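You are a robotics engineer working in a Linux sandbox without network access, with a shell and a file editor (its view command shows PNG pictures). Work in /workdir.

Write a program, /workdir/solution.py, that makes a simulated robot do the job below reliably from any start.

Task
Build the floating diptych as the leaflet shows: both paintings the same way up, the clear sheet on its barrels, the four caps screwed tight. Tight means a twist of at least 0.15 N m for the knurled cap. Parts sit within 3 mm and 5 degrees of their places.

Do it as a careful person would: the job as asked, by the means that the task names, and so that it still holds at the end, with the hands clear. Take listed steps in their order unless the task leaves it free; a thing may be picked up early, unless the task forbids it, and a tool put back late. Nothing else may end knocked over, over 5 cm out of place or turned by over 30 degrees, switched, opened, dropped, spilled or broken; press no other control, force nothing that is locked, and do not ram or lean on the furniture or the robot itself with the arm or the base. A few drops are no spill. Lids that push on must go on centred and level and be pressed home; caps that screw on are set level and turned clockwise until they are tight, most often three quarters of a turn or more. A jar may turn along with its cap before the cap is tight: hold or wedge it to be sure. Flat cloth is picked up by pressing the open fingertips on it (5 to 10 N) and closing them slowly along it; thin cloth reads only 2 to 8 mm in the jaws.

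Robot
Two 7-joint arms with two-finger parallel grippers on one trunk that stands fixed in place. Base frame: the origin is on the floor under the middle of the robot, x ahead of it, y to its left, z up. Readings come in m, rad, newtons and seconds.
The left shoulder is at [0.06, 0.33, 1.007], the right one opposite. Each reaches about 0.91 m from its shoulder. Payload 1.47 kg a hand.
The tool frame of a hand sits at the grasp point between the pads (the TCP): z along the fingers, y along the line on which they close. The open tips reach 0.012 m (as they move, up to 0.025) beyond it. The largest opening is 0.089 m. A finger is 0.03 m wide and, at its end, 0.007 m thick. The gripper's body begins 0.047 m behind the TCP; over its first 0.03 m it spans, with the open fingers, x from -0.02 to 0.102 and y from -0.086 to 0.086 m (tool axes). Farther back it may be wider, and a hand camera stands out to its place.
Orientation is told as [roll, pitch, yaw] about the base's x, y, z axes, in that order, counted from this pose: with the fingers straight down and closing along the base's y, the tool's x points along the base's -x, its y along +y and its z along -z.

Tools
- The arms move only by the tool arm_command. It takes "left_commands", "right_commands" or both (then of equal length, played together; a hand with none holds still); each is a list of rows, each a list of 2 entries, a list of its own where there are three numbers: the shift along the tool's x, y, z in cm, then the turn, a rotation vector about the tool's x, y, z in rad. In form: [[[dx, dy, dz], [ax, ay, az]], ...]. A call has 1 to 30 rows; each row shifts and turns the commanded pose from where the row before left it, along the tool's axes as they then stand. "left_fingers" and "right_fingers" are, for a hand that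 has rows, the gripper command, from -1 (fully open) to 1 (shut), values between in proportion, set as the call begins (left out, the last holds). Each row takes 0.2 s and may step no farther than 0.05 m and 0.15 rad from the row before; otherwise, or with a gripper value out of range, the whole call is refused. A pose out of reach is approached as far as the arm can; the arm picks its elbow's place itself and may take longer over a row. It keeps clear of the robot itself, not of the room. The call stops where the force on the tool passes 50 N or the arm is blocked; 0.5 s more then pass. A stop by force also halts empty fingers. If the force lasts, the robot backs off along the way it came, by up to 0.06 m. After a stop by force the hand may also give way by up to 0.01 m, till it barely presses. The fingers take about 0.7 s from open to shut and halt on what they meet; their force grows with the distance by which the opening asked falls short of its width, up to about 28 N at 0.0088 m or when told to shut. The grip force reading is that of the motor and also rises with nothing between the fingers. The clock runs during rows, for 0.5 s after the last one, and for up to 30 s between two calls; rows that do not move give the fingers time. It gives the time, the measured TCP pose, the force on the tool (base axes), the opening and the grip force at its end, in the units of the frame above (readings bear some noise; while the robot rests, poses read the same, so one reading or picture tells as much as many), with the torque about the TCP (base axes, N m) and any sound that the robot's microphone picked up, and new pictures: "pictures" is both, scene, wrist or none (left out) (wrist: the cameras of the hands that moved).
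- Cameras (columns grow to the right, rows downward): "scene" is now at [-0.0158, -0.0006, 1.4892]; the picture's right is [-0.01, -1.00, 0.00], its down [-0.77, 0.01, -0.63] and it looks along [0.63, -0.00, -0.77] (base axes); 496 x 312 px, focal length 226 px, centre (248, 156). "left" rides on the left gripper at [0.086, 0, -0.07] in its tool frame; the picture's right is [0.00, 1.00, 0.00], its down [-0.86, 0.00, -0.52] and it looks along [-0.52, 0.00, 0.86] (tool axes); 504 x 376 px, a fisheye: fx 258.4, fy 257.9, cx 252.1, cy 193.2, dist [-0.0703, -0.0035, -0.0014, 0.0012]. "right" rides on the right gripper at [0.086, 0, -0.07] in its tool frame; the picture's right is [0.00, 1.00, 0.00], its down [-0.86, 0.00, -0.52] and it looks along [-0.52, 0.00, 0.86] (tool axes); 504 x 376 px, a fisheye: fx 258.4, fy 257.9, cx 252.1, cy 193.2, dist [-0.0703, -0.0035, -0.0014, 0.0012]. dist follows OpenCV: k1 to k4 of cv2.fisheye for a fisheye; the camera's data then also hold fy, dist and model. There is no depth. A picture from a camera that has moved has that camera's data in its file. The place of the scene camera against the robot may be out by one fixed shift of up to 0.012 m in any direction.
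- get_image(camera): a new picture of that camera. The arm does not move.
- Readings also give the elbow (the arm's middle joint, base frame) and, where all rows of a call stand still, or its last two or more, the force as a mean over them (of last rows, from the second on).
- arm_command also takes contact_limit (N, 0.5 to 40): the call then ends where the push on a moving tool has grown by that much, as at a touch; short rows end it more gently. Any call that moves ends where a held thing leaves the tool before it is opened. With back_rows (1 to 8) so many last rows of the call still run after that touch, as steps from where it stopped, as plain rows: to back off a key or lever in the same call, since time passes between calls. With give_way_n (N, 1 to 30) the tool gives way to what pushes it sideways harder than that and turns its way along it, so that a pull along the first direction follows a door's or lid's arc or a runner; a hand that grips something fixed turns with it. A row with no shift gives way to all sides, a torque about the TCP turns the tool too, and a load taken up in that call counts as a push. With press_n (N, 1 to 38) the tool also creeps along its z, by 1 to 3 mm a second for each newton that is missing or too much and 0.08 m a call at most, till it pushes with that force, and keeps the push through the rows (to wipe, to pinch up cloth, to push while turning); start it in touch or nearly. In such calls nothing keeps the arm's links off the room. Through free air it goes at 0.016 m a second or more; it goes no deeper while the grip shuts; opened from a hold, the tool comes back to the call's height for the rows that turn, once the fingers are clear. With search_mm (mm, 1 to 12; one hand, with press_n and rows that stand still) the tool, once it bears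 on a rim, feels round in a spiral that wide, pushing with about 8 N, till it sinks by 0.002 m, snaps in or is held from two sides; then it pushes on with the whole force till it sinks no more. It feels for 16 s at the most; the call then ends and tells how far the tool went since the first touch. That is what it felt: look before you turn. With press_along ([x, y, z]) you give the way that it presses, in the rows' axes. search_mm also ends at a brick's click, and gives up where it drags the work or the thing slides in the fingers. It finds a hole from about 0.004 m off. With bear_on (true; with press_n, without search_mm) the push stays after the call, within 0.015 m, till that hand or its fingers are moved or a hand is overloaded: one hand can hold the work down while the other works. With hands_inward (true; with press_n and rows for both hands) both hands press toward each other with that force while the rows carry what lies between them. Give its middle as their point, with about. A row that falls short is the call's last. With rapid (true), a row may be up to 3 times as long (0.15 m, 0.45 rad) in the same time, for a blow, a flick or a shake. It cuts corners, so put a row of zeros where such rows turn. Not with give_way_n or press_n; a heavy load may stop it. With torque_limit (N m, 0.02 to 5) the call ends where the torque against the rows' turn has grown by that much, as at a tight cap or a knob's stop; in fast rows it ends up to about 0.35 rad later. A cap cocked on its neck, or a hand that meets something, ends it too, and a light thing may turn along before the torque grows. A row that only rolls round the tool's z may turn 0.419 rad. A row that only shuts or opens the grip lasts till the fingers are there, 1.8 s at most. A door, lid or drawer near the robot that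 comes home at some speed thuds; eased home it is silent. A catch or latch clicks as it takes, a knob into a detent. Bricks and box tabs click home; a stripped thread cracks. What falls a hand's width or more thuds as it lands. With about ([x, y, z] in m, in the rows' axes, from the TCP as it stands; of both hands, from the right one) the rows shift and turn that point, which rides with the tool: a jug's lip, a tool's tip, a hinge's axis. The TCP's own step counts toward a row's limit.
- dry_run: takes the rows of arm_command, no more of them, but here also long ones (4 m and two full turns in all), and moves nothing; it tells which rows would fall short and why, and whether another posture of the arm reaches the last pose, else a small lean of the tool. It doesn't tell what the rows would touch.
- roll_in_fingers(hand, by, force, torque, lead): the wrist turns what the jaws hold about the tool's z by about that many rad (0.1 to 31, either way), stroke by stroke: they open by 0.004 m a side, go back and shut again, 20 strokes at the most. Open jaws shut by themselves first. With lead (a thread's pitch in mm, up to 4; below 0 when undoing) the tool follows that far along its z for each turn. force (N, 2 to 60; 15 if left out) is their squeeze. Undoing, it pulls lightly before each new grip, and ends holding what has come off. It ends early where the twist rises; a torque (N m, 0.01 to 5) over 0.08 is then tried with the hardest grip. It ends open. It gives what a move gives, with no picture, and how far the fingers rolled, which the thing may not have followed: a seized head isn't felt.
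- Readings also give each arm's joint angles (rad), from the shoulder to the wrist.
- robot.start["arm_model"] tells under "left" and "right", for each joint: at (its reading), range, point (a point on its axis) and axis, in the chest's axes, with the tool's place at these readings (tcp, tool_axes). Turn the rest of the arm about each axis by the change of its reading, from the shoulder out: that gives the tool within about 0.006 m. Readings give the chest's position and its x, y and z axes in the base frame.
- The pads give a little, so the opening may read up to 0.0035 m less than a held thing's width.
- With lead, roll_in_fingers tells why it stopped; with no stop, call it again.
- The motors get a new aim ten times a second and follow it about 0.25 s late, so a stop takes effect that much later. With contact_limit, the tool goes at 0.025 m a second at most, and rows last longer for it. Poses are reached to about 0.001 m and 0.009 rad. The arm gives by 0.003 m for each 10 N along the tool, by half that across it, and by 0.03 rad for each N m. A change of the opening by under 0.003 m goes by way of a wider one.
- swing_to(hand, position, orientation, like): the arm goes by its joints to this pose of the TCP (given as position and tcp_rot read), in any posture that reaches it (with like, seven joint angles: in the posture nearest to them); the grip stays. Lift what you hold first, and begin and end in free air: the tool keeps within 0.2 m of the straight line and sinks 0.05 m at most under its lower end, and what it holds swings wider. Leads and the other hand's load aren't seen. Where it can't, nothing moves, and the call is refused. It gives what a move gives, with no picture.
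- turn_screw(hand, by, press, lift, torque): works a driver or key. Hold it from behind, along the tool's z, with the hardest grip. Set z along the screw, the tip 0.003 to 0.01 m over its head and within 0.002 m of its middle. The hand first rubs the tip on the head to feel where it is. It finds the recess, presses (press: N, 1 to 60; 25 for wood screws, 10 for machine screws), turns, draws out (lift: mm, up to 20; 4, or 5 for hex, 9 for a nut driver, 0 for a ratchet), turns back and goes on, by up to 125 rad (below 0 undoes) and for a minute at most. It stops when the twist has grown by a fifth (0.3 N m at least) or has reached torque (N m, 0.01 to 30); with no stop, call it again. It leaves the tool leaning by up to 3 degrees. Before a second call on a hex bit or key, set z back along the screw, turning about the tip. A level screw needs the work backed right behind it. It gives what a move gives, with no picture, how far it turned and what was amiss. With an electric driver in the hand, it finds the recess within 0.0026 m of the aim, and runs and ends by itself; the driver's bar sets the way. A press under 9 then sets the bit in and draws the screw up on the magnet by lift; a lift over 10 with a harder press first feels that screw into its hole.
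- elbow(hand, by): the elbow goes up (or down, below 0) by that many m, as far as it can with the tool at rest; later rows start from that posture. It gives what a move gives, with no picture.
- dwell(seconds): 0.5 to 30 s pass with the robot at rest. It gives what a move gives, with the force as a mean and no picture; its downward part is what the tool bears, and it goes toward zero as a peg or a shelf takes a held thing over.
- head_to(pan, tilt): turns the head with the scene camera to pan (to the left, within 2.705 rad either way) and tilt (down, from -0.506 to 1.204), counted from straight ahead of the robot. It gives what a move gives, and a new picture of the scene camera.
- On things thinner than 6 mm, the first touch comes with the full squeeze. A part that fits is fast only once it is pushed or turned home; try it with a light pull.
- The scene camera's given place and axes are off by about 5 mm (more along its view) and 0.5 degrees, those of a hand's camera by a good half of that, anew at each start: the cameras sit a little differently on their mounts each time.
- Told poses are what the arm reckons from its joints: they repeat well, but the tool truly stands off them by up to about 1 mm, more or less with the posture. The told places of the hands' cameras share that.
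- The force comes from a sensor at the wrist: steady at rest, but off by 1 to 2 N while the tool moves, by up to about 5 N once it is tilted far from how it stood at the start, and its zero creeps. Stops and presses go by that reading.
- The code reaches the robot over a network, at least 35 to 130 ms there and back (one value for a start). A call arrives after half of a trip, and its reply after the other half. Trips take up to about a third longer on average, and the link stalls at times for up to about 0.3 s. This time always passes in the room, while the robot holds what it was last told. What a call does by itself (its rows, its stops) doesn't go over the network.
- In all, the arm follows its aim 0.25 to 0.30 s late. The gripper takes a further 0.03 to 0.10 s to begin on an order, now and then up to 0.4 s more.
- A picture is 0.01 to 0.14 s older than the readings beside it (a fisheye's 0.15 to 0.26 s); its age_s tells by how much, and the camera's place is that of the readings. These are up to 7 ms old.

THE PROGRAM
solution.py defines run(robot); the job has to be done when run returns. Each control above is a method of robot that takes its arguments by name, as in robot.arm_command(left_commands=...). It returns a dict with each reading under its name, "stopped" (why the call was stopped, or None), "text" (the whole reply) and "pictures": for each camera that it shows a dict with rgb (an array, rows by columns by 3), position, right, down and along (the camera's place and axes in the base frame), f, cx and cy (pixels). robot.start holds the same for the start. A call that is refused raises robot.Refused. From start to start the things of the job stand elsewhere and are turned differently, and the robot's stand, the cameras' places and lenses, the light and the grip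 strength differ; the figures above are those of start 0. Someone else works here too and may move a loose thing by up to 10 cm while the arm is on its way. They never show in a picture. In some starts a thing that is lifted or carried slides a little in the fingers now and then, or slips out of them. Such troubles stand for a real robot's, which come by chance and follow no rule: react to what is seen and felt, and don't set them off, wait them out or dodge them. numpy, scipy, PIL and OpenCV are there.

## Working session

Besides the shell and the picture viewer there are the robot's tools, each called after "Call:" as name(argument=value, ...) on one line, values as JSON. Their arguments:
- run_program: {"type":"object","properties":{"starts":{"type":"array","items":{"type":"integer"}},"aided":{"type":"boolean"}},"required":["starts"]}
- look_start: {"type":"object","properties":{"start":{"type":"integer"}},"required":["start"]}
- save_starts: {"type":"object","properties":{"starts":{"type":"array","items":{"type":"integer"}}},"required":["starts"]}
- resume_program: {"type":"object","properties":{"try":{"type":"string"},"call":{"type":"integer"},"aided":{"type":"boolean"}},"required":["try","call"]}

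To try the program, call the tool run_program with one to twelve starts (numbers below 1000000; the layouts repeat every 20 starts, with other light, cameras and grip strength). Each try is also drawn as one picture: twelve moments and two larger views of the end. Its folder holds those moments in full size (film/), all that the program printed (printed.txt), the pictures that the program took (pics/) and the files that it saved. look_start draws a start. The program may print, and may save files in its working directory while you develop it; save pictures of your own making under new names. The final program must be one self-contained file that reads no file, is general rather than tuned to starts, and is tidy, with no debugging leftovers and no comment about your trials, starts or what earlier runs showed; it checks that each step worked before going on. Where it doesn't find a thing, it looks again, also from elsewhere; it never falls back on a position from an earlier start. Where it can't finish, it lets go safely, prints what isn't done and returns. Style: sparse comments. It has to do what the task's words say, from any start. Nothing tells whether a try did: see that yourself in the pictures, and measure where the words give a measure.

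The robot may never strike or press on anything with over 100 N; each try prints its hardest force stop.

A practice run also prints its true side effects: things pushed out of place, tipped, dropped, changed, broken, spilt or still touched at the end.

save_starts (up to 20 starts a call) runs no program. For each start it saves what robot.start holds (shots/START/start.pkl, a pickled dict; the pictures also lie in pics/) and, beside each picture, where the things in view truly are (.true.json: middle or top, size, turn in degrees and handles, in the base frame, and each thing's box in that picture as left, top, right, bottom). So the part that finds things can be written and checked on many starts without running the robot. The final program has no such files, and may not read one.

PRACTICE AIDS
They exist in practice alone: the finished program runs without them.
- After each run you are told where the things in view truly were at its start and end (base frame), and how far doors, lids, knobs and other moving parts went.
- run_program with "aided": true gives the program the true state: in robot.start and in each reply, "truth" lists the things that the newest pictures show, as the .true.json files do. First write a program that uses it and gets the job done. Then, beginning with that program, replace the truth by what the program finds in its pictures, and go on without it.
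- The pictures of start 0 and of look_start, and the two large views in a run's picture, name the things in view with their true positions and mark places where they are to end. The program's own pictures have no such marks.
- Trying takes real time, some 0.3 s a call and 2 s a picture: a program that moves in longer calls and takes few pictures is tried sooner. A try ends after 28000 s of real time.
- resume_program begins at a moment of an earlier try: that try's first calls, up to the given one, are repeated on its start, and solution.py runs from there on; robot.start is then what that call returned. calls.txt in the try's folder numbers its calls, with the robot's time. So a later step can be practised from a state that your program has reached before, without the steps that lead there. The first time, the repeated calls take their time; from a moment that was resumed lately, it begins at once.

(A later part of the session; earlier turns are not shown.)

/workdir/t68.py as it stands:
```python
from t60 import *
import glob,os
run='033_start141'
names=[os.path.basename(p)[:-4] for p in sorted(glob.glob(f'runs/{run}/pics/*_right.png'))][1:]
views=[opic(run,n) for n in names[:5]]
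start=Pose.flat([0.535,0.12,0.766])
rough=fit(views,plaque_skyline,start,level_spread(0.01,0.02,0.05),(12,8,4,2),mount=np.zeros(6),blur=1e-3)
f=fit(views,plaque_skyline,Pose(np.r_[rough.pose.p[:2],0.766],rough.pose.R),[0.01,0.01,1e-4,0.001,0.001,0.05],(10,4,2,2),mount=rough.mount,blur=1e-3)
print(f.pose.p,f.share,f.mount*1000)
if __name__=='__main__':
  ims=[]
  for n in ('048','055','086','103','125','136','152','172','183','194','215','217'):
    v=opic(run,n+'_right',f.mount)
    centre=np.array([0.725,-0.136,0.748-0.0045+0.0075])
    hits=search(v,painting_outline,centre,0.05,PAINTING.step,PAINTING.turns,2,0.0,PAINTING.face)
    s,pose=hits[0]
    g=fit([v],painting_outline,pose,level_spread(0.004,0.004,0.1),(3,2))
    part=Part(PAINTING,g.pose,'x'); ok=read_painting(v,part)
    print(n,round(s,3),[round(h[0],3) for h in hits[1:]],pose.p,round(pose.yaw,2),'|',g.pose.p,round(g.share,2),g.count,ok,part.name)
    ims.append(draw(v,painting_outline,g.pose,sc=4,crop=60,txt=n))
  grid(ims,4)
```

```bash
cd /workdir && md5sum solution.py final_v10.py && ls src && wc -l src/*.py && cat src/40_scene.py
```

```text
feeff918a232549d0c5442d99b3fc4a1  solution.py
feeff918a232549d0c5442d99b3fc4a1  final_v10.py
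10_head.py
20_view.py
30_shapes.py
40_scene.py
50_arm.py
60_job.py
70_sheet.py
base0.py
base1.py
cam.py
debug.py
   184 src/10_head.py
   245 src/20_view.py
   210 src/30_shapes.py
   275 src/40_scene.py
   217 src/50_arm.py
   619 src/60_job.py
   205 src/70_sheet.py
    41 src/base0.py
   103 src/base1.py
    28 src/cam.py
    79 src/debug.py
  2206 total


# ---------------------------------------------------------------- what lies where

class Scene:
    """The board, plaque, leaflet and sheet, the loose parts and the parts built in so far."""

    def __init__(self):
        self.board = self.plaque = self.leaflet = self.sheet = self.stand = None
        self.sheet_on = False
        self.sightings = []
        self.refuted = []
        self.seats = []

    @property
    def loose(self):
        """The likeliest sightings, as many of each name as are still to be built in."""
        ranked = sorted(self.sightings, key=Part.rank, reverse=True)
        return [part for name in KIT for part in [p for p in ranked if p.name == name][:self.lacking(name)]]

    def lacking(self, *names):
        return sum(KIT[name] for name in names) - sum(seat.name in names for seat in self.seats)

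    @property
    def table(self):
        return self.board.p[2] - 2 * BOARD[2]

    @property
    def cruise(self):
        return self.board.p[2] + CRUISE

    def carry_height(self, points):
        """Loads go low, so that they can't fall far, except near the plaque and the sheet's stand."""
        beside = [norm(np.maximum(np.abs(pose.local(points)) - PLAQUE, 0)[:, :2]) for pose in (self.plaque, self.stand)]
        return self.board.p[2] + np.interp(np.minimum(*beside), [0.05, 0.11], [CRUISE, CARRY])

    def built(self):
        return [Part(part.kind, self.plaque @ part.pose, part.name) for part in self.seats]

    def ledges(self):
        """The raised surfaces, from low to high, as (top face, half size, height of the step)."""
        tops = [(self.plaque, PLAQUE)]
        if self.sheet_on:
            tops = [(self.plaque.moved(EZ * (SHEET_HEIGHT + SHEET[2])), SHEET)]
        ledges = [(self.board, BOARD, 2 * BOARD[2])] + [(top, half, top.p[2] - self.board.p[2]) for top, half in tops]
        return ledges + [(part.pose.moved(EZ * CANVAS[2]), CANVAS, 2 * (CANVAS[2] - POCKET[2]))
                         for part in self.built() if part.kind is PAINTING and not self.sheet_on]

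    def height(self, point):
        tops = [top.p[2] for top, half, _ in self.ledges() if (np.abs(top.local(point)) < half)[:2].all()]
        return max(tops, default=self.table)

    def may_lie_at(self, point):
        x, y, _ = self.board.local(point)
        on_stand = (np.abs(self.stand.local(point)) < SHEET - 0.015)[:2].all()
        return -BOARD[0] - 0.06 < x < BOARD[0] + 0.28 and abs(y) < BOARD[1] + 0.25 and not on_stand

    def by_the_work(self, point):
        return all((np.abs(self.plaque.local(point)) < PLAQUE + 0.02)[:2])

    def look_alikes(self):
        """Hulls of the fixed things that could be taken for loose parts."""
        kind = CAP if self.sheet_on else BARREL
        return [self.leaflet_hull(), *(part.hull(0.001) for part in self.built() if part.kind is kind)]

    def leaflet_hull(self):
        back = LEAFLET_HEIGHT * math.tan(LEAFLET_LEAN)
        return self.leaflet.at([[x, s * (LEAFLET_HALF_WIDTH + 0.003), z] for s in (-1, 1)
                                for x, z in ((-0.003, 0), (back, LEAFLET_HEIGHT), (LEAFLET_DEPTH, 0))])

    def from_leaflet(self, points):
        half = np.array([LEAFLET_DEPTH / 2, LEAFLET_HALF_WIDTH, LEAFLET_HEIGHT / 2])
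        block = solid(self.leaflet @ Pose.flat(half * [1, 0, 1]), half)(points)
        face = self.leaflet.local(points) @ [-math.cos(LEAFLET_LEAN), 0, math.sin(LEAFLET_LEAN)]
        return np.maximum(block, face) - 0.005

    def room(self, points, but=None):
        """The least distance from these points to anything that stands on the table."""
        points = points.reshape(-1, 3)
        least = self.from_leaflet(points).min()
        low = points[points[:, 2] < self.cruise + 0.02]
        if len(low):
            solids = [part.solid() for part in self.loose + self.built() if part is not but]
            solids += [solid(self.plaque.moved(-EZ * 0.013), PLAQUE)]
            post = np.array([0.003, 0.003, STUD_HEIGHT])
            solids += [solid(self.plaque @ Pose.flat(stud), post, round_=True) for stud in STUDS]
            solids += [solid(self.stand.moved(-EZ * 0.023), SHEET + EZ * 0.023)]
            least = min(least, *(distance(low).min() for distance in solids))
        return least

    def headroom(self, points):
        """The least height of these points over the surface below them."""
        floor = np.full(len(points), self.table)
        for top, half, _ in self.ledges():
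            floor[(np.abs(top.local(points)) < half + 0.002)[:, :2].all(1)] = top.p[2]
        return (points[:, 2] - floor).min()

    def level_rests(self, view, kind, seen):
        """Where a part on this line of sight would stand on each surface that can bear it."""
        rests = []
        for level in sorted({self.table, *(top.p[2] for top, _, _ in self.ledges())}):
            p = view.slide(seen.at(EZ * kind.face), level + kind.half[2] + kind.face) - EZ * kind.face
            rest = Pose(p, seen.levelled().R)
            footprint = rest.at(corners(kind.half - 0.004))
            if any(abs(self.height(p + nudge) - level) < 1e-4 for nudge in corners(0.004)) \
                    and max(map(self.height, footprint)) < level + 1e-4:
                rests.append(rest)
        return rests

    def tipped_rests(self, view, kind, seen):
        """How a part on this line of sight would lie if it leant on the edge of the board or plaque."""
        rests = []
        for top, half, drop in self.ledges():
            local = top.local(seen.p)[:2]
            beyond = np.abs(local) - half[:2]
            way = np.maximum(beyond, 0) if beyond.min() > 0 else beyond == beyond.max()
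            outward = top.R[:, :2] @ unit(way * np.sign(local))
            extent = kind.extent(seen.R, outward)
            if -0.006 < beyond.max() < extent + 0.004:
                for tilt in kind.tilts:
                    axes = rot(np.cross(EZ, outward) * tilt) @ seen.R
                    z = top.p[2] - drop + kind.extent(axes, EZ)
                    face = view.slide(seen.at(EZ * kind.face), z + kind.face)
                    rests.append(Pose(face - axes[:, 2] * kind.face, axes))
        return rests

    def kinds_left(self, on_plaque):
        """The kinds that a loose part can still be; on the work it may lie at any slant."""
        kinds = [PAINTING] * (self.lacking(*POCKET_Y) > 0) + [BARREL, LYING] * (self.lacking("barrel") > 0)
        return kinds + [CAP, WHEEL] + [TUMBLED_CAP if self.sheet_on else TUMBLED_BARREL] * on_plaque

    def settle(self, view, kind, seen):
        """Fits a sighting, on the surface that suits its size in the picture best."""
        if kind in TUMBLED:
            return fit([view], kind.outline, seen, [0.003, 0.003, 0.004, 0.2, 0.2, 0.2], (3, 2, 2))
        found = fit([view], kind.outline, seen, level_spread(0.004, 0.004, 0.1), (3, 2))
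        rests = self.level_rests(view, kind, found.pose)
        found.pose = min(rests, key=lambda rest: abs(rest.p[2] - found.pose.p[2]), default=found.pose)
        return found

    def spot(self, view, middle, half, on_plaque=False):
        """Notes the loose parts that the picture shows about middle, on the plaque or else beside it."""
        hulls, level = self.look_alikes(), self.height(self.plaque.p) + 0.002
        if not on_plaque:
            hulls.append(self.plaque.at(corners(PLAQUE + 0.002) - EZ * PLAQUE[2]))
            hulls += [part.hull(0.002) for part in self.built() if part.kind.round]
            level = self.table + BOARD[2]
        view = view.without(hulls)
        for kind in self.kinds_left(on_plaque):
            centre = np.r_[middle[:2], level + kind.half[2]]
            hits = search(view, kind.outline, centre, half, kind.step, kind.turns, 8, kind.least_score, kind.face)
            for score, pose in hits:
                found = self.settle(view, kind, pose)
                pose = found.pose
                if kind in TUMBLED:
                    likely = self.by_the_work(pose.p) and found.good(kind.least_share, 25)
                else:
                    likely = self.may_lie_at(pose.p) and found.good(0.35, 25 if kind is PAINTING else 9)
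                if not likely or any(built.kind.name == kind.name and apart(built.pose.p, pose.p) < 0.017
                                     for built in self.built()):
                    continue
                doubts = sum(old.kind.name == kind.name and apart(old.pose.p, pose.p) < 0.02 for old in self.refuted)
                part = Part(kind, pose, kind.name, (score - kind.least_score) * found.share - 0.15 * doubts)
                if read_painting(view, part) if kind is PAINTING else has_its_colour(view, kind, pose):
                    self.note(part)

    def note(self, new):
        """Of two sightings in one place, keeps the likelier."""
        def covers(a, b):
            doubtful = a.kind is PAINTING and b.kind is not PAINTING and a.score < 0.1
            return not doubtful and a.solid()(np.r_[b.pose.p[:2], a.pose.p[2]]) < 0.008

        rivals = [old for old in self.sightings if covers(old, new) or covers(new, old)]
        if all(new.rank() > old.rank() for old in rivals):
            self.sightings = [old for old in self.sightings if old not in rivals] + [new]

    def appeal(self, part):
        """How much to prefer a part: most if it is in the way on the work, then if it lies ready and is well seen."""
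        in_the_way = self.height(part.pose.p) > self.board.p[2] + 0.001 and part.score > 0.15
        return 4 * min(part.rank(), 0.2) + 3 * part.is_ready() + 10 * in_the_way

    def forget(self, part):
        self.sightings = [other for other in self.sightings if other is not part]

    def refute(self, part):
        """Forgets a sighting that came to nothing, and trusts later ones in its place less."""
        self.forget(part)
        self.refuted.append(part)

    def readings(self, view, kind, guess):
        """Fits of a part near the guess, standing level or leaning on a ledge, as (merit, kind, fit)."""
        groups = [yaws(guess.yaw, 3, 0.05)] if kind is PAINTING else [[turn] for turn in kind.turns]
        least = max(0.15, kind.least_score - 0.1)
        for _, seen in itertools.chain(*(search(view, kind.outline, guess.p, 0.014, 0.001, turns, 1, least, kind.face)
                                         for turns in groups)):
            if not has_its_colour(view, kind, seen):
                continue
            if kind in TUMBLED:
                found = self.settle(view, kind, seen)
                if found.count >= 25:
                    yield found.share - 0.12, kind, found
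                continue
            level_rests, tipped_rests = self.level_rests(view, kind, seen), self.tipped_rests(view, kind, seen)
            for rest in level_rests:
                level = fit([view], kind.outline, rest, level_spread(0.003, 0.001, 0.1), (3, 2, 2))
                merit = level.share + 0.06 - 50 * abs(level.pose.p[2] - rest.p[2])
                level.pose.p = view.slide(level.pose.at(EZ * kind.face), rest.p[2] + kind.face) - EZ * kind.face
                yield merit, kind, level
            for rest in tipped_rests + [seen] * (kind is PAINTING or not (tipped_rests or level_rests)):
                for _, pose in search(view, kind.outline, rest.p, 0.008, 0.001, [rest.R], top=kind.face):
                    rise, tilt = (0.0012, 0.05) if kind is CAP else (0.002, 0.1)
                    tipped = fit([view], kind.outline, pose, [0.004, 0.004, rise, tilt, tilt, 0.05], (5, 4, 3, 2, 2))
                    yield tipped.share, kind, tipped

    def tumbled_painting(self, view, part, half):
        """The best fit, about the part's place, of a painting that may lie askew on top of other things."""
        others = [other for other in self.loose if other.kind is PAINTING and other.name != part.name]
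        view = view.without(other.hull(0.001) for other in others + self.built())
        best, middle = Fit(part.pose, 0.0, 0, None), np.r_[part.pose.p[:2], self.height(part.pose.p) + CANVAS[2]]
        ways = (EX, -EX, EY, -EY)
        leans = [0 * EX] + [0.25 * way for way in ways], [0.65 * way for way in ways]
        for lean, rise in [(lean, rise) for group in leans for rise in (0.0, 0.012, -0.012, 0.024) for lean in group]:
            turns = [turn @ rot(lean) for turn in PAINTING.turns]
            for _, pose in search(view, painting_outline, middle + EZ * rise, half, 0.002, turns, 2, top=CANVAS[2]):
                found = fit([view], painting_outline, pose, [0.004, 0.004, 0.006, 0.15, 0.15, 0.05], (6, 5, 4, 3, 2, 2))
                if found.count > best.count and unit(found.pose.local(view.eye.p))[2] > 0.3:
                    best = found
            if best.good(0.95, 80):
                break
        log("tumbled", best.pose.p, round(best.pose.tilt, 2), round(best.share, 2), best.count)
        return best

    def examine(self, view, part):
        """Measures a part from close by; tells whether it is still there."""
        view = view.without(self.look_alikes())
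        kinds = [kind for kind in self.kinds_left(self.by_the_work(part.pose.p))
                 if (kind is PAINTING) == (part.kind is PAINTING)]
        tries = [read_cap(view, *entry) for kind in kinds for entry in self.readings(view, kind, part.pose)]
        log("examine", part.name, [(kind_name(k), round(float(m), 2), round(f.pose.tilt, 2), round(f.share, 2), f.count) for m, k, f in tries])
        if part.kind is PAINTING and not any(found.good(0.9) for _, _, found in tries):
            found = self.tumbled_painting(view, part, 0.04)
            tries.append((found.share - 0.05, PAINTING, found))
        tries = [entry for entry in tries if entry[2].good(entry[1].least_share)]
        if tries:
            _, part.kind, best = max(tries, key=lambda entry: entry[0])
            part.pose, part.name, part.score = best.pose, part.kind.name, 1.0
            log("  is", part.name, part.pose.p, round(part.pose.yaw, 2), round(part.pose.tilt, 2))
            if part.kind is not PAINTING or read_painting(view, part):
                return True
        self.refute(part)
        return False

    def track_plaque(self, view, hidden=(), anywhere=False):
        """Measures the plaque anew, by the sheet once that is on; gives how far it moved, or None if unseen.

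        Only a view of the whole plaque will do to search for it anywhere.
        """
        small = [part.hull() for part in self.loose + self.built() if part.kind is not PAINTING]
        view = view.without([*hidden, *small])
        outline, rise, blur = (sheet_outline, SHEET_HEIGHT, 0.25) if self.sheet_on else (plaque_outline, 0.0, 1e-3)
        before = self.plaque.moved(EZ * rise)
        fits = [fit([view], outline, before, level_spread(0.0015, 1e-5, 0.015), (5, 3, 2), blur=blur)]
        if anywhere:
            for _, pose in search(view, outline, before.p, 0.13, 0.002, yaws(before.yaw, 16, 0.035), 3, least=0.3):
                fits.append(fit([view], outline, pose, level_spread(0.004, 1e-5, 0.04), (6, 3, 2), blur=blur))
        found = max(fits, key=Fit.support)
        if not found.good(0.8):
            # The hand's told height errs more in some postures of the arm.
            freer = fit([view], outline, found.pose, level_spread(0.0015, 0.0015, 0.015), (5, 3, 2), blur=blur)
            found = freer if freer.good(0.88) else found
        log("plaque", (found.pose.p - before.p) * 1000, round(found.pose.yaw, 4), round(found.share, 2), found.count)
        if not found.good(0.7, 60 if anywhere else 20):
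            return None
        self.plaque = Pose(np.r_[found.pose.p[:2], self.plaque.p[2]], found.pose.R)
        return max(apart(found.pose.at(stud), before.at(stud)) for stud in STUDS)
```

```bash
cd /workdir && cat sv.py && cat sim.py && cat mkset.py && cat t69.py
```

```text
from t60 import *
import time,sys
log.on=False
SPOTS=[(-0.06,0.03),(-0.08,-0.19),(-0.07,-0.43),(0.14,-0.45),(0.12,-0.27)]
cases=pickle.load(open('surveys.pkl','rb'))
def load(c):
    sc=Scene(); sc.board,sc.leaflet,sc.plaque,sc.sheet=(Pose(*c[k]) for k in ('board','leaflet','plaque','sheet')); sc.stand=sc.sheet
    vs=[pic(c['run'],n) if t=='p' else opic(c['run'],n,c['mount']) for t,n in c['src']]
    return sc,[(sc.board.at([x,y,0]),v) for (x,y),v in zip(SPOTS,vs)]
def one(c):
    sc,views=load(c)
    if 'P' in sys.argv: sc.kinds_left=lambda on:[PAINTING]
    t=time.process_time()
    for spot,v in views: sc.spot(v,spot,0.22)
    t=time.process_time()-t
    out=[]
    for name,key in ((SUMMER,SUMMER),(EVENING,EVENING),('barrel','spacer barrel'),('cap','knurled cap')):
        if 'P' in sys.argv and name in ('barrel','cap'): continue
        for th in c['truth'].get(key,[]):
            near=[p for p in sc.loose if p.name==name and apart(p.pose.p,th['centre'])<0.015]
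            out.append((name,th['centre'],th.get('tilt'),round(near[0].score,2) if near else None))
    false=[(p.name,p.pose.p.round(3).tolist(),round(p.score,2)) for p in sc.sightings if p.kind is PAINTING and all(apart(p.pose.p,th['centre'])>0.015 for th in c['truth'][p.name])]
    return c['run'],out,false,t
if __name__=='__main__':
    import multiprocessing as mp
    with mp.get_context('fork').Pool(2) as pool: res=pool.map(one,cases,1)
    for run,out,false,t in res:
        miss=[o for o in out if o[3] is None or (o[3]<0.08 and 'painting' in o[0])]
        if miss or any(f[2]>0.06 for f in false): print(run,miss,[f for f in false if f[2]>0.06])
    for name in KIT:
        s=[o[3] for r in res for o in r[1] if o[0]==name]
        if s: print(name,len(s),'missed',sum(x is None for x in s),np.percentile([x for x in s if x is not None],[0,5,25,50]))
    print('false',sum(len(r[2]) for r in res),'cpu',np.mean([r[3] for r in res]))
# offline Job with a state taken from a logged picture
import pickle,types,glob,numpy as np
G={}
import sys
SRC=''.join(open(f).read() for f in sorted(glob.glob('/workdir/src/[1-8]0_*.py'))); open('/workdir/v/all.py','w').write(SRC)
G['__name__']='sim'
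exec(compile(SRC,'/workdir/v/all.py','exec'),G); del G['__name__']
globals().update(G)
np.set_printoptions(precision=4,suppress=True,linewidth=200)
class L:
    on=True
    def __call__(s,*a):
        if s.on: print(*a)
G['log']=log=L()
G['kind_name']=kind_name=lambda kind:{PAINTING: "P", BARREL: "B", LYING: "L", CAP: "C", WHEEL: "W", FLIPPED: "F"}.get(kind, "T")
def pic(run,n):
    p,l,side,m,state,(tp,tR,w)=pickle.load(open(f'/workdir/runs/{run}/p_{n}.pkl','rb'))
    v=View(p,m,Pose(tp,tR),w); v.reply=l; v.side=side; v.state={k:Pose(*x) for k,x in state.items()}; v.m=m
    return v
def job_of(v,paintings=0,barrels=0,sheet=False,caps=0):
    start=pickle.load(open(sorted(glob.glob('/workdir/shots/*/start.pkl'))[0],'rb'))
    job=Job(types.SimpleNamespace(start=start,Refused=KeyError)); sc=job.scene
    sc.board,sc.plaque,sc.leaflet,sc.sheet=(v.state[k] for k in ('board','plaque','leaflet','sheet'))
    sc.stand=sc.plaque@Pose.flat([-0.01,0.3,0.029])
    for name,y in list(POCKET_Y.items())[:paintings]: sc.seats.append(Part(PAINTING,Pose.flat([0,y,CANVAS[2]-2*POCKET[2]]),name))
    for s in STUDS[:barrels]: sc.seats.append(Part(BARREL,Pose.flat(s+EZ*BARREL_H/2),'barrel'))
    for s in STUDS[:caps]: sc.seats.append(Part(CAP,Pose.flat(s+EZ*0.033),'cap'))
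    sc.sheet_on=sheet
    arm=job.left if v.side=='left' else job.right
    arm.pose,arm.width=v.tool,v.width
    return job
def truth(v,pat='cap|barrel|painting'):
    import re
    return [(t['name'],t['centre'],t['yaw'],t.get('tilt')) for t in v.reply.get('truth',[]) if re.search(pat,t['name'])]

from PIL import Image
def draw(v,outline=None,pose=None,sc=2,crop=None,reach=2,txt=''):
    im=v.image.copy(); im[v.clear==0]=im[v.clear==0]*0.7+[50,0,0]
    im=cv2.resize(im.clip(0,255).astype(np.uint8),None,fx=sc,fy=sc,interpolation=cv2.INTER_CUBIC)
    if outline is not None:
        local,normal,found,w=find_edges(v,pose,outline,reach)
        uv=v.project(pose.at(local)); r=((found-uv)*normal).sum(1)
        for a,ri,wi in zip(uv,r,w):
            cv2.circle(im,tuple(((a+0.5)*sc-0.5).round().astype(int).tolist()),1,(0,255,0) if abs(ri)<0.9 and wi>0.15 else (255,0,0),-1)
    if crop:
        c=((v.project(pose.p)+0.5)*sc).round().astype(int); k=crop*sc
        im=np.pad(im,((k,k),(k,k),(0,0)))[max(0,c[1]):max(0,c[1])+2*k,max(0,c[0]):max(0,c[0])+2*k]
        im=np.pad(im,((0,2*k-im.shape[0]),(0,2*k-im.shape[1]),(0,0)))
    im=np.ascontiguousarray(im); cv2.putText(im,txt,(2,12),0,0.4,(255,255,0),1)
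    return im
def grid(ims,cols,out='/workdir/v/a.png'):
    ims=list(ims); h=max(i.shape[0] for i in ims); w=max(i.shape[1] for i in ims)
    ims=[np.pad(i,((0,h-i.shape[0]),(0,w-i.shape[1]),(0,0))) for i in ims]
    ims+=[np.zeros_like(ims[0])]*(-len(ims)%cols)
    Image.fromarray(np.vstack([np.hstack(ims[i:i+cols]) for i in range(0,len(ims),cols)])).save(out)
from t60 import *
import re,os
log.on=False
def truth_of(start):
    things={}
    for t in json.load(open(f'shots/{start%20}/pics/000_scene.true.json'))['things']: things.setdefault(t['name'],[]).append(t)
    return things
SPOTS=[(-0.06,0.03),(-0.08,-0.19),(-0.07,-0.43),(0.14,-0.45),(0.12,-0.27)]
cases=[]
for d in sorted(glob.glob('runs/0*_start*')):
    run=d.split('/')[1]; k=int(run[:3]); start=int(run.split('start')[1])
    if k<14 or k in (17,18,20,21,29,30,31,32): continue
    T=truth_of(start)
    if os.path.exists(d+'/log.txt'):
        ns=[]; line=None
        for l in open(d+'/log.txt'):
            m=re.match(r'(\d+)\s+pic (\d+) (\w+)',l)
            if m: ns.append(int(m.group(2)))
            m=re.match(r'\d+ board \[([^\]]*)\] (\S+) \S+ leaflet \[([^\]]*)\] (\S+)',l)
            if m: line=m; break
        if not line: continue
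        vs=[pic(run,n) for n in ns[-5:]]
        board=Pose.flat(np.array(line.group(1).split(),float),float(line.group(2))); leaflet=Pose.flat(np.array(line.group(3).split(),float),float(line.group(4)))
        plaque,sheet=vs[0].state['plaque'],vs[0].state['sheet']
        src=[('p',n) for n in ns[-5:]]; mount=None
    elif k in (27,33):
        names=[os.path.basename(p)[:-4] for p in sorted(glob.glob(f'{d}/pics/*_right.png'))][1:]
        views=[opic(run,n) for n in names[:5]]
        c=T['walnut plaque'][0]['centre']; start_=Pose.flat([c[0],c[1],0.766])
        rough=fit(views,plaque_skyline,start_,level_spread(0.01,0.02,0.05),(12,8,4,2),mount=np.zeros(6),blur=1e-3)
        f=fit(views,plaque_skyline,Pose(np.r_[rough.pose.p[:2],0.766],rough.pose.R),[0.01,0.01,1e-4,0.001,0.001,0.05],(10,4,2,2),mount=rough.mount,blur=1e-3)
        plaque=f.pose.levelled(); mount=f.mount
        other=[c for c in cases if c['start']%20==start%20][-1]
        board,leaflet,sheet=(Pose(*other[x]) for x in ('board','leaflet','sheet')); board=Pose(np.r_[board.p[:2],0.748],board.R)
        src=[('o',n) for n in names[5:10]]
        if f.share<0.8: print('bad calib',run); continue
    else: continue
    cases.append(dict(run=run,start=start,src=src,mount=mount,truth=T,**{k:(p.p,p.R) for k,p in dict(board=board,leaflet=leaflet,plaque=plaque,sheet=sheet).items()}))
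pickle.dump(cases,open('surveys.pkl','wb')); print(len(cases))
from t68 import *
log.on=True
def scene():
    sc=Scene(); sc.plaque=f.pose.levelled(); sc.board=Pose.flat([0.504,0.12,0.748]); sc.leaflet=Pose.flat([0.821-0.095,0.159+0.015,0.739],math.radians(-9))
    sc.stand=sc.sheet=Pose.flat([0.525,0.42,0.795])
    return sc
sc=scene()
vs=[opic(run,n+'_right',f.mount) for n in ('045','048','050','052','055')]
lf=fit(vs,leaflet_outline,sc.leaflet,level_spread(0.01,1e-5,0.04),(12,6,3,2)); print(lf.pose.p,lf.pose.yaw,lf.share)
for n,spot in (('048',(-0.08,-0.19)),('055',(0.12,-0.27)),('086',(0.12,-0.27)),('103',(0.12,-0.27)),('125',(0.12,-0.27)),('136',(0.12,-0.27)),('152',(0.12,-0.27)),('215',(0.12,-0.27))):
    sc=scene(); sc.leaflet=lf.pose
    v=opic(run,n+'_right',f.mount)
    mid=sc.board.at([*spot,0])
    vv=v.without(sc.look_alikes()+[sc.plaque.at(corners(PLAQUE+0.002)-EZ*PLAQUE[2])])
    print('==',n)
    for dz in (BOARD[2],0,2*BOARD[2]):
        hits=search(vv,painting_outline,np.r_[mid[:2],sc.table+dz+CANVAS[2]],0.22,PAINTING.step,PAINTING.turns,8,0.19,PAINTING.face)
        print('  dz',dz,[(round(s,2),p.p[:2].round(3).tolist(),round(p.yaw,2)) for s,p in hits])
    log.on=False; sc.spot(v,mid,0.22); log.on=True
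    print('  ',[(p.name,p.pose.p.round(3).tolist(),round(p.score,2)) for p in sc.sightings if p.kind is PAINTING])
```

```bash
cd /workdir && cat src/10_head.py src/20_view.py
```

```text
"""Builds the floating diptych: paintings, spacer barrels, clear sheet, knurled caps.

Poses come from fitting the things' outlines to pictures of the hand cameras, whose mounts
are first calibrated on the plaque. One hand fetches each small part; both carry the sheet.
"""
import copy
import functools
import itertools
import math
from dataclasses import dataclass, replace
from typing import Callable

import cv2
import numpy as np
from scipy.ndimage import gaussian_filter, gaussian_filter1d, maximum_filter
from scipy.spatial.transform import Rotation

cv2.setNumThreads(1)

PI = math.pi
EX, EY, EZ = np.eye(3)

# The kit, in metres. Boxes are given by half sizes; the plaque's x points to the paintings' skies.
SUMMER, EVENING = "summer painting", "evening painting"
KIT = {SUMMER: 1, EVENING: 1, "barrel": 4, "cap": 4}
PLAQUE = np.array([0.080, 0.110, 0.009])
BEVEL = 0.001
POCKET = np.array([0.046, 0.029, 0.002])
POCKET_Y = {SUMMER: 0.037, EVENING: -0.037}
STUDS = [np.array([x, y, 0.0]) for x in (0.06, -0.06) for y in (0.09, -0.09)]
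STUD_R, STUD_HEIGHT = 0.0025, 0.033
CANVAS = np.array([0.045, 0.028, 0.0075])
BORDER = 0.002
SHEET = np.array([0.080, 0.110, 0.002])
SHEET_HEIGHT = 0.024
SHEET_RIM = np.array([0.001, 0.001, 0.0002])
BOARD = np.array([0.165, 0.440, 0.0045])
BARREL_R, BARREL_BORE, BARREL_H = 0.0095, 0.0033, 0.022
CAP_R, CAP_H = 0.0125, 0.014
THREAD_LENGTH, THREAD_LEAD_MM = 0.003, 0.8
LEAFLET_HALF_WIDTH, LEAFLET_HEIGHT, LEAFLET_DEPTH, LEAFLET_LEAN = 0.21, 0.265, 0.195, 0.48
TABLE_GUESS = 0.74

HAND_CAMERA = np.array([0.086, 0.0, -0.07])
FULL_OPENING = 0.0889
CRUISE, CARRY, HOVER = 0.07, 0.035, 0.058
LIGHT_SQUEEZE, SQUEEZE = 0.0045, 0.008
TIGHT, PROOF = 0.22, 0.19
BITE = 0.018
NOTCH = (BITE + 2 * SHEET[2]) / math.sqrt(2)


class Mishap(Exception):
    """A step went wrong and can be tried again."""


class Stuck(Exception):
    """The job can't be finished."""


# ---------------------------------------------------------------- geometry

def rot(vector):
    return cv2.Rodrigues(np.asarray(vector, float))[0]


def rotvec(matrix):
    return Rotation.from_matrix(matrix).as_rotvec()


def norm(v):
    return np.linalg.norm(v, axis=-1)


def unit(v):
    return v / (norm(v)[..., None] + 1e-12)


def wrap(angle):
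    return (angle + PI) % (2 * PI) - PI


def heading(v):
    return math.atan2(v[1], v[0])


def apart(a, b):
    return math.hypot(a[0] - b[0], a[1] - b[1])


def corners(half):
    return np.array(list(itertools.product((-1, 1), repeat=3))) * half


def turn_between(a, b):
    """The shortest rotation vector from one unit vector to another."""
    return unit(np.cross(a, b)) * math.acos(np.clip(a @ b, -1, 1))


def yaws(middle, count, step):
    return [rot(EZ * (middle + k * step)) for k in range(-count, count + 1)]


def tool_axes(facing, pitch=0.0):
    """Fingers down and the camera toward facing; pitch raises the camera's side."""
    return rot(EZ * facing) @ rot(-EY * pitch) @ np.diag([1.0, -1.0, -1.0])


@dataclass
class Pose:
    p: np.ndarray
    R: np.ndarray

    @staticmethod
    def flat(p, yaw=0.0):
        return Pose(np.array(p, float), rot(EZ * yaw))

    def __matmul__(self, other):
        return Pose(self.at(other.p), self.R @ other.R)

    def at(self, local):
        return self.p + np.asarray(local) @ self.R.T

    def local(self, points):
        return (np.asarray(points) - self.p) @ self.R

    def inverse(self):
        return Pose(-self.p @ self.R, self.R.T)

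    def moved(self, shift):
        return Pose(self.p + shift, self.R)

    def levelled(self):
        return Pose(self.p, rot(turn_between(self.R[:, 2], EZ)) @ self.R)

    def toward(self, other, share):
        return Pose(self.p + share * (other.p - self.p), self.R @ rot(share * rotvec(self.R.T @ other.R)))

    def angle_to(self, other):
        return float(norm(rotvec(self.R.T @ other.R)))

    @property
    def yaw(self):
        return heading(self.R[:, 0])

    @property
    def tilt(self):
        return math.acos(min(1.0, abs(self.R[2, 2])))


def solid(pose, half, round_=False):
    """A box, or a cylinder along z, as a function that gives the distance of points from it."""
    def distance(points):
        q = np.abs(pose.local(points))
        beyond = np.stack([norm(q[..., :2]), q[..., 2]], -1) - half[1:] if round_ else q - half
        return norm(np.maximum(beyond, 0)) + np.minimum(beyond.max(-1), 0)
    return distance


def fingertip(width):
    """How far the fingertips reach beyond the TCP at this opening."""
    return float(np.interp(width, [0, 0.012, 0.025, 0.04, 0.056, 0.07, 0.089],
                           [0.0245, 0.0254, 0.0254, 0.0245, 0.022, 0.0189, 0.0124]))


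def finger_blocks(width):
    """The fingers and their links as (low, high) corners in tool axes."""
    tip, half = fingertip(width), width / 2
    return [(np.minimum(a, b), np.maximum(a, b)) for s in (-1, 1) for a, b in (
        ([-0.015, s * half, tip - 0.012], [0.015, s * (half + 0.0075), tip]),
        ([-0.016, s * half, tip - 0.05], [0.016, s * (half + 0.011), tip - 0.012]),
        ([-0.018, s * half, tip - 0.07], [0.018, s * (half + 0.026), tip - 0.042]),
        ([-0.018, s * half, -0.085], [0.018, s * (half + 0.046), tip - 0.06]))]


@functools.lru_cache(maxsize=None)
def hand_points(*widths):
    """Points that fill the hand, with its fingers at these openings, in tool axes."""
    blocks = [(low, high, 0.012 if high[2] > -0.02 else 0.025) for w in widths for low, high in finger_blocks(w)]
    blocks += [([-0.022, -0.046, -0.15], [0.04, 0.046, -0.047], 0.035),
               ([0.04, -0.025, -0.105], [0.104, 0.025, -0.047], 0.025),
               ([-0.042, -0.042, -0.30], [0.042, 0.042, -0.12], 0.045)]
    return np.array([point for low, high, step in blocks for point in itertools.product(
        *(np.linspace(a, b, math.ceil((b - a) / step) + 1) for a, b in zip(low, high)))])


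# ---------------------------------------------------------------- pictures

class View:
    """A picture with its camera. The mount is the camera's true offset from its told pose."""

    def __init__(self, picture, mount=None, tool=None, width=None):
        self.image = picture["rgb"].astype(np.float32)
        u, _, vt = np.linalg.svd(np.array([picture[k] for k in ("right", "down", "along")], float).T)
        self.told = Pose(np.array(picture["position"], float) if tool is None else tool.at(HAND_CAMERA), u @ vt)
        self.focal = np.array([picture["f"], picture.get("fy", picture["f"])])
        self.centre = np.array([picture["cx"], picture["cy"]]) - 0.5
        self.dist = picture.get("dist")
        self.tool, self.width = tool, width
        self.set_mount(np.zeros(6) if mount is None else mount)
        self.clear = np.ones(self.image.shape[:2], np.uint8)
        if tool is not None:
            self.hide_hand()
        self.clear[[0, -1], :] = self.clear[:, [0, -1]] = 0

    def set_mount(self, mount):
        self.eye = self.told @ Pose(mount[:3], rot(mount[3:]))

    def hide_hand(self):
        rows, columns = np.indices(self.clear.shape)
        self.clear[np.hypot(columns - self.centre[0], rows - self.centre[1]) > 0.99 * self.focal[0]] = 0
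        self.clear[int(self.centre[1] + 0.53 * self.focal[1]):] = 0
        for low, high in finger_blocks(self.width):
            self.hide(self.tool.at((low + high) / 2 + corners((high - low) / 2)))

    def hide(self, points):
        """Leaves out the part of the picture that the hull of these points covers."""
        hull = cv2.convexHull(np.clip(self.project(points), -2000, 2000).round().astype(np.int32))
        cv2.fillConvexPoly(self.clear, hull, 0)

    def without(self, hulls):
        view = copy.copy(self)
        view.clear = self.clear.copy()
        for points in hulls:
            view.hide(points)
        return view

    def project(self, points):
        q = self.eye.local(points)
        if self.dist is None:
            return q[..., :2] / np.maximum(q[..., 2:], 1e-3) * self.focal + self.centre
        radius = np.hypot(q[..., 0], q[..., 1]) + 1e-12
        angle = np.minimum(np.arctan2(radius, q[..., 2]), 1.6)
        bent = angle * np.polyval([*self.dist[::-1], 1], angle ** 2)
        return q[..., :2] * (bent / radius)[..., None] * self.focal + self.centre

    def slide(self, point, z):
        """The point at height z that lies on the same line of sight."""
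        ray = np.asarray(point) - self.eye.p
        return self.eye.p + ray * (z - self.eye.p[2]) / ray[..., 2:]

    def sample(self, uv):
        """Colours at these pixel places (an array of rows), and whether each is unhidden."""
        uv = uv.astype(np.float32)
        return (cv2.remap(self.image, uv, None, cv2.INTER_LINEAR),
                cv2.remap(self.clear, uv, None, cv2.INTER_NEAREST) > 0)

    def laid_flat(self, middle, half_count, step):
        """The picture on the level plane through middle; rows run along x and columns along y."""
        x, y = (np.arange(-n, n + 1) * step for n in half_count)
        uv = self.project(middle + np.stack(np.broadcast_arrays(x[:, None], y, 0.0), -1))
        colours, clear = self.sample(cv2.resize(uv, None, fx=2, fy=2))
        clear = cv2.erode(clear.astype(np.float32), np.ones((5, 5)))[::2, ::2]
        return cv2.resize(colours, uv.shape[1::-1], interpolation=cv2.INTER_AREA), clear


# ---------------------------------------------------------------- fitting outlines

LIGHT = np.array([0.3, 0.5, 0.2])
WARM = np.array([1.0, 0.0, -1.0])
GOLD = np.array([0.5, 0.5, -1.0])
GREEN = np.array([-0.6, 1.4, -0.6])
ANY_CHANGE = np.zeros(3)


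def edge(points, along, outward, tint):
    """Outline samples: place, direction, the side on which the tint falls off, and the tint."""
    return np.stack(np.broadcast_arrays(points, along, outward, tint), 1)


def sides(half):
    """A rectangle's sides as (outward normal, its distance, direction, half length)."""
    return [(s * n, half[i], t, half[1 - i]) for i, (n, t) in enumerate(((EX, EY), (EY, EX))) for s in (-1, 1)]


def line(middle, along, half, outward, tint, spacing):
    steps = np.linspace(-half, half, max(2, round(2 * half / spacing) + 1))
    return edge(middle + steps[:, None] * along, along, outward, tint)


def ring(centre, radius, tint, count, dark_inside=False):
    angle = np.arange(count) * 2 * PI / count
    out = np.stack([np.cos(angle), np.sin(angle), 0 * angle], 1)
    return edge(centre + radius * out, np.cross(EZ, out), -out if dark_inside else out, tint)


def turned_outline(eye, profile, tint, count):
    """The silhouette of a round part, from the (radius, height) corners of its profile."""
    sight = unit(eye)
    u = unit(np.cross(sight, EZ + [1e-3, 2e-3, 0]))
    angle = np.arange(72) * PI / 36
    out = np.stack([np.cos(angle), np.sin(angle), 0 * angle], 1)
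    rims = np.concatenate([radius * out + height * EZ for radius, height in profile])
    flat = (rims - eye) @ np.stack([u, np.cross(sight, u)], 1) / ((eye - rims) @ sight)[:, None]
    order = cv2.convexHull((flat * 1e3).astype(np.float32), returnPoints=False).ravel()
    order = np.r_[order, order[0]]
    run = np.r_[0, np.cumsum(norm(np.diff(flat[order], axis=0)))]
    points = np.stack([np.interp(np.arange(count) * run[-1] / count, run, c) for c in rims[order].T], 1)
    along = np.roll(points, -1, 0) - np.roll(points, 1, 0)
    return [edge(points, unit(along), unit(points), tint)]


@dataclass
class Fit:
    pose: Pose
    share: float
    count: int
    error: np.ndarray
    mount: np.ndarray = None

    def good(self, share=0.6, count=12):
        return self.share >= share and self.count >= count

    def support(self):
        return self.share * self.count


def find_edges(view, pose, outline, reach):
    """Looks across each outline sample for the strongest edge within reach pixels."""
    samples = np.concatenate(outline(pose.local(view.eye.p)))
    local, tint = samples[:, 0], samples[:, 3]
    uv = view.project(pose.at(local))
    along = unit(view.project(pose.at(local + 1e-4 * samples[:, 1])) - uv)
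    normal = along[:, ::-1] * [1, -1]
    normal *= np.sign(((view.project(pose.at(local + 1e-4 * samples[:, 2])) - uv) * normal).sum(1))[:, None]
    steps = np.arange(-reach - 2, reach + 2.01, 0.5)
    across = uv[:, None] + steps[:, None] * normal[:, None]
    colours, clear = zip(*(view.sample(across + k * along[:, None]) for k in (-1, 0, 1)))
    colours, clear = np.mean(colours, 0), clear[1]
    slope = -gaussian_filter1d(colours, 1.5, axis=1, order=1, mode="nearest") * 2
    fall = np.where(tint.any(1)[:, None], (slope * tint[:, None]).sum(-1), 0.6 * norm(slope))
    fall /= colours.mean((1, 2))[:, None] + 25
    peak = np.zeros_like(clear)
    peak[:, 1:-1] = (fall[:, 1:-1] >= fall[:, :-2]) & (fall[:, 1:-1] > fall[:, 2:])
    merit = np.minimum(fall, 0.12) * np.exp(-0.5 * (steps / reach) ** 2) * (peak & clear & (np.abs(steps) <= reach))
    rows, best = np.arange(len(uv)), np.clip(np.argmax(merit, 1), 1, len(steps) - 2)
    before, at, after = (fall[rows, best + k] for k in (-1, 0, 1))
    offset = steps[best] + 0.25 * (before - after) / np.minimum(before - 2 * at + after, -1e-9)
    weight = np.clip((at - 0.008) / 0.03, 0, 1) * (merit[rows, best] > 0)
    usable = clear[:, np.abs(steps) <= 2.5].all(1)
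    found = uv + np.clip(offset, -reach, reach)[:, None] * normal
    return local[usable], normal[usable], found[usable], weight[usable]


def fit(views, outline, start, spread, reaches=(6, 3, 2), axes=np.eye(3), mount=None, blur=0.25):
    """Fits a pose to the pictures, within the spread (shift, then turn) about the start.

    With a mount given, the camera's mount is fitted as well. A last unknown takes up the
    blur that widens bright shapes.
    """
    prior = np.r_[spread, blur, [0.005] * 3 + [0.01] * 3 if mount is not None else []]
    x, pose = np.zeros(len(prior)), start
    weight = residual = np.zeros(0)
    normal_matrix = np.diag(prior ** -2)
    for reach in reaches:
        seen = [find_edges(view, pose, outline, reach) for view in views]
        if sum(len(s[0]) for s in seen) < 4:
            return Fit(start, 0.0, 0, prior[:6], mount)
        for _ in range(4):
            rows, residual = [], []
            for view, (local, normal, found, _) in zip(views, seen):
                points = pose.at(local)
                uv = view.project(points)
                g = np.stack([((view.project(points + 1e-5 * e) - uv) * normal).sum(1) for e in np.eye(3)], 1) / 1e-5
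                row = [g @ axes, np.cross(points - pose.p, g) @ axes, np.ones((len(g), 1))]
                if mount is not None:
                    row += [-g @ view.eye.R, -np.cross(points - view.eye.p, g) @ view.eye.R]
                rows.append(np.hstack(row))
                residual.append(((found - uv) * normal).sum(1) - x[6])
            jacobian, residual = np.vstack(rows), np.concatenate(residual)
            weight = np.concatenate([s[3] for s in seen])
            robust = weight / (1 + (residual / (0.22 * reach)) ** 2) / 0.5 ** 2
            normal_matrix = jacobian.T @ (jacobian * robust[:, None]) + np.diag(prior ** -2)
            x += np.linalg.solve(normal_matrix, jacobian.T @ (robust * residual) - x / prior ** 2)
            pose = Pose(start.p + axes @ x[:3], rot(axes @ x[3:6]) @ start.R)
            if mount is not None:
                for view in views:
                    view.set_mount(mount + x[7:])
    agree = (np.abs(residual) < 0.9) & (weight > 0.15)
    error = np.sqrt(np.diag(np.linalg.inv(normal_matrix)))[:6]
    return Fit(pose, float(agree.mean()), int(agree.sum()), error, None if mount is None else mount + x[7:])


def level_spread(shift, height, turn):
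    return [shift, shift, height, 1e-5, 1e-5, turn]


def edge_response(slopes, angle, tint):
    """How well each pixel fits an edge that faces this way, from -1 to 1."""
    across, along = (slopes[:, :, 0] * math.cos(a) + slopes[:, :, 1] * math.sin(a) for a in (angle, angle + PI / 2))
    fall = -across @ tint if tint.any() else 0.6 * (norm(across) - norm(along))
    return (fall / (np.abs(fall) + 0.03)).astype(np.float32)


def search(view, outline, middle, half, step, turns, count=1, least=0.15, top=0.0):
    """Slides an outline over the picture, laid flat at top over middle; gives (score, pose) pairs."""
    shapes, level = [], middle + EZ * top
    for turn in turns:
        pose = Pose(middle, turn)
        samples = np.concatenate(outline(pose.local(view.eye.p)))
        points = pose.at(samples[:, 0])
        flat = view.slide(points, level[2])
        along, outward = (view.slide(points + 1e-4 * samples[:, k] @ pose.R.T, level[2]) - flat for k in (1, 2))
        normal = np.cross(along, EZ)
        normal *= np.sign((normal * outward).sum(1))[:, None]
        sector = np.round(np.arctan2(normal[:, 1], normal[:, 0]) * 8 / PI).astype(int) % 16
        shapes.append((np.round((flat - middle)[:, :2] / step).astype(int), sector, samples[:, 3]))
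    margin = np.max([np.abs(offsets).max(0) for offsets, _, _ in shapes], 0)
    inner = np.round(np.broadcast_to(half, 2) / step).astype(int)
    colours, clear = view.laid_flat(level, inner + margin, step)
    slopes = np.stack(np.gradient(colours, axis=(0, 1)), 2) / (colours.mean(-1) + 25)[..., None, None]
    slopes *= clear[..., None, None]
    responses, size = {}, 2 * inner + 1
    best, best_turn = np.full(size, -1.0, np.float32), np.zeros(size, int)
    for index, shape in enumerate(shapes):
        total, seen = np.zeros((2, *size), np.float32)
        for offset, sector, tint in zip(*shape):
            key = sector, tuple(tint)
            if key not in responses:
                responses[key] = edge_response(slopes, sector * PI / 8, tint)
            window = tuple(slice(a, a + n) for a, n in zip(offset + margin, size))
            total += responses[key][window]
            seen += clear[window]
        score = total / np.maximum(seen, 0.7 * len(shape[0]))
        best_turn[score > best] = index
        best = np.maximum(best, score)
    tops = np.argwhere((best >= maximum_filter(best, int(margin.min()) | 1)) & (best > least))
    tops = sorted(map(tuple, tops), key=lambda at: -best[at])[:count]
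    return [(float(best[at]), Pose(middle + np.r_[(at - inner) * step, 0], turns[best_turn[at]])) for at in tops]
```

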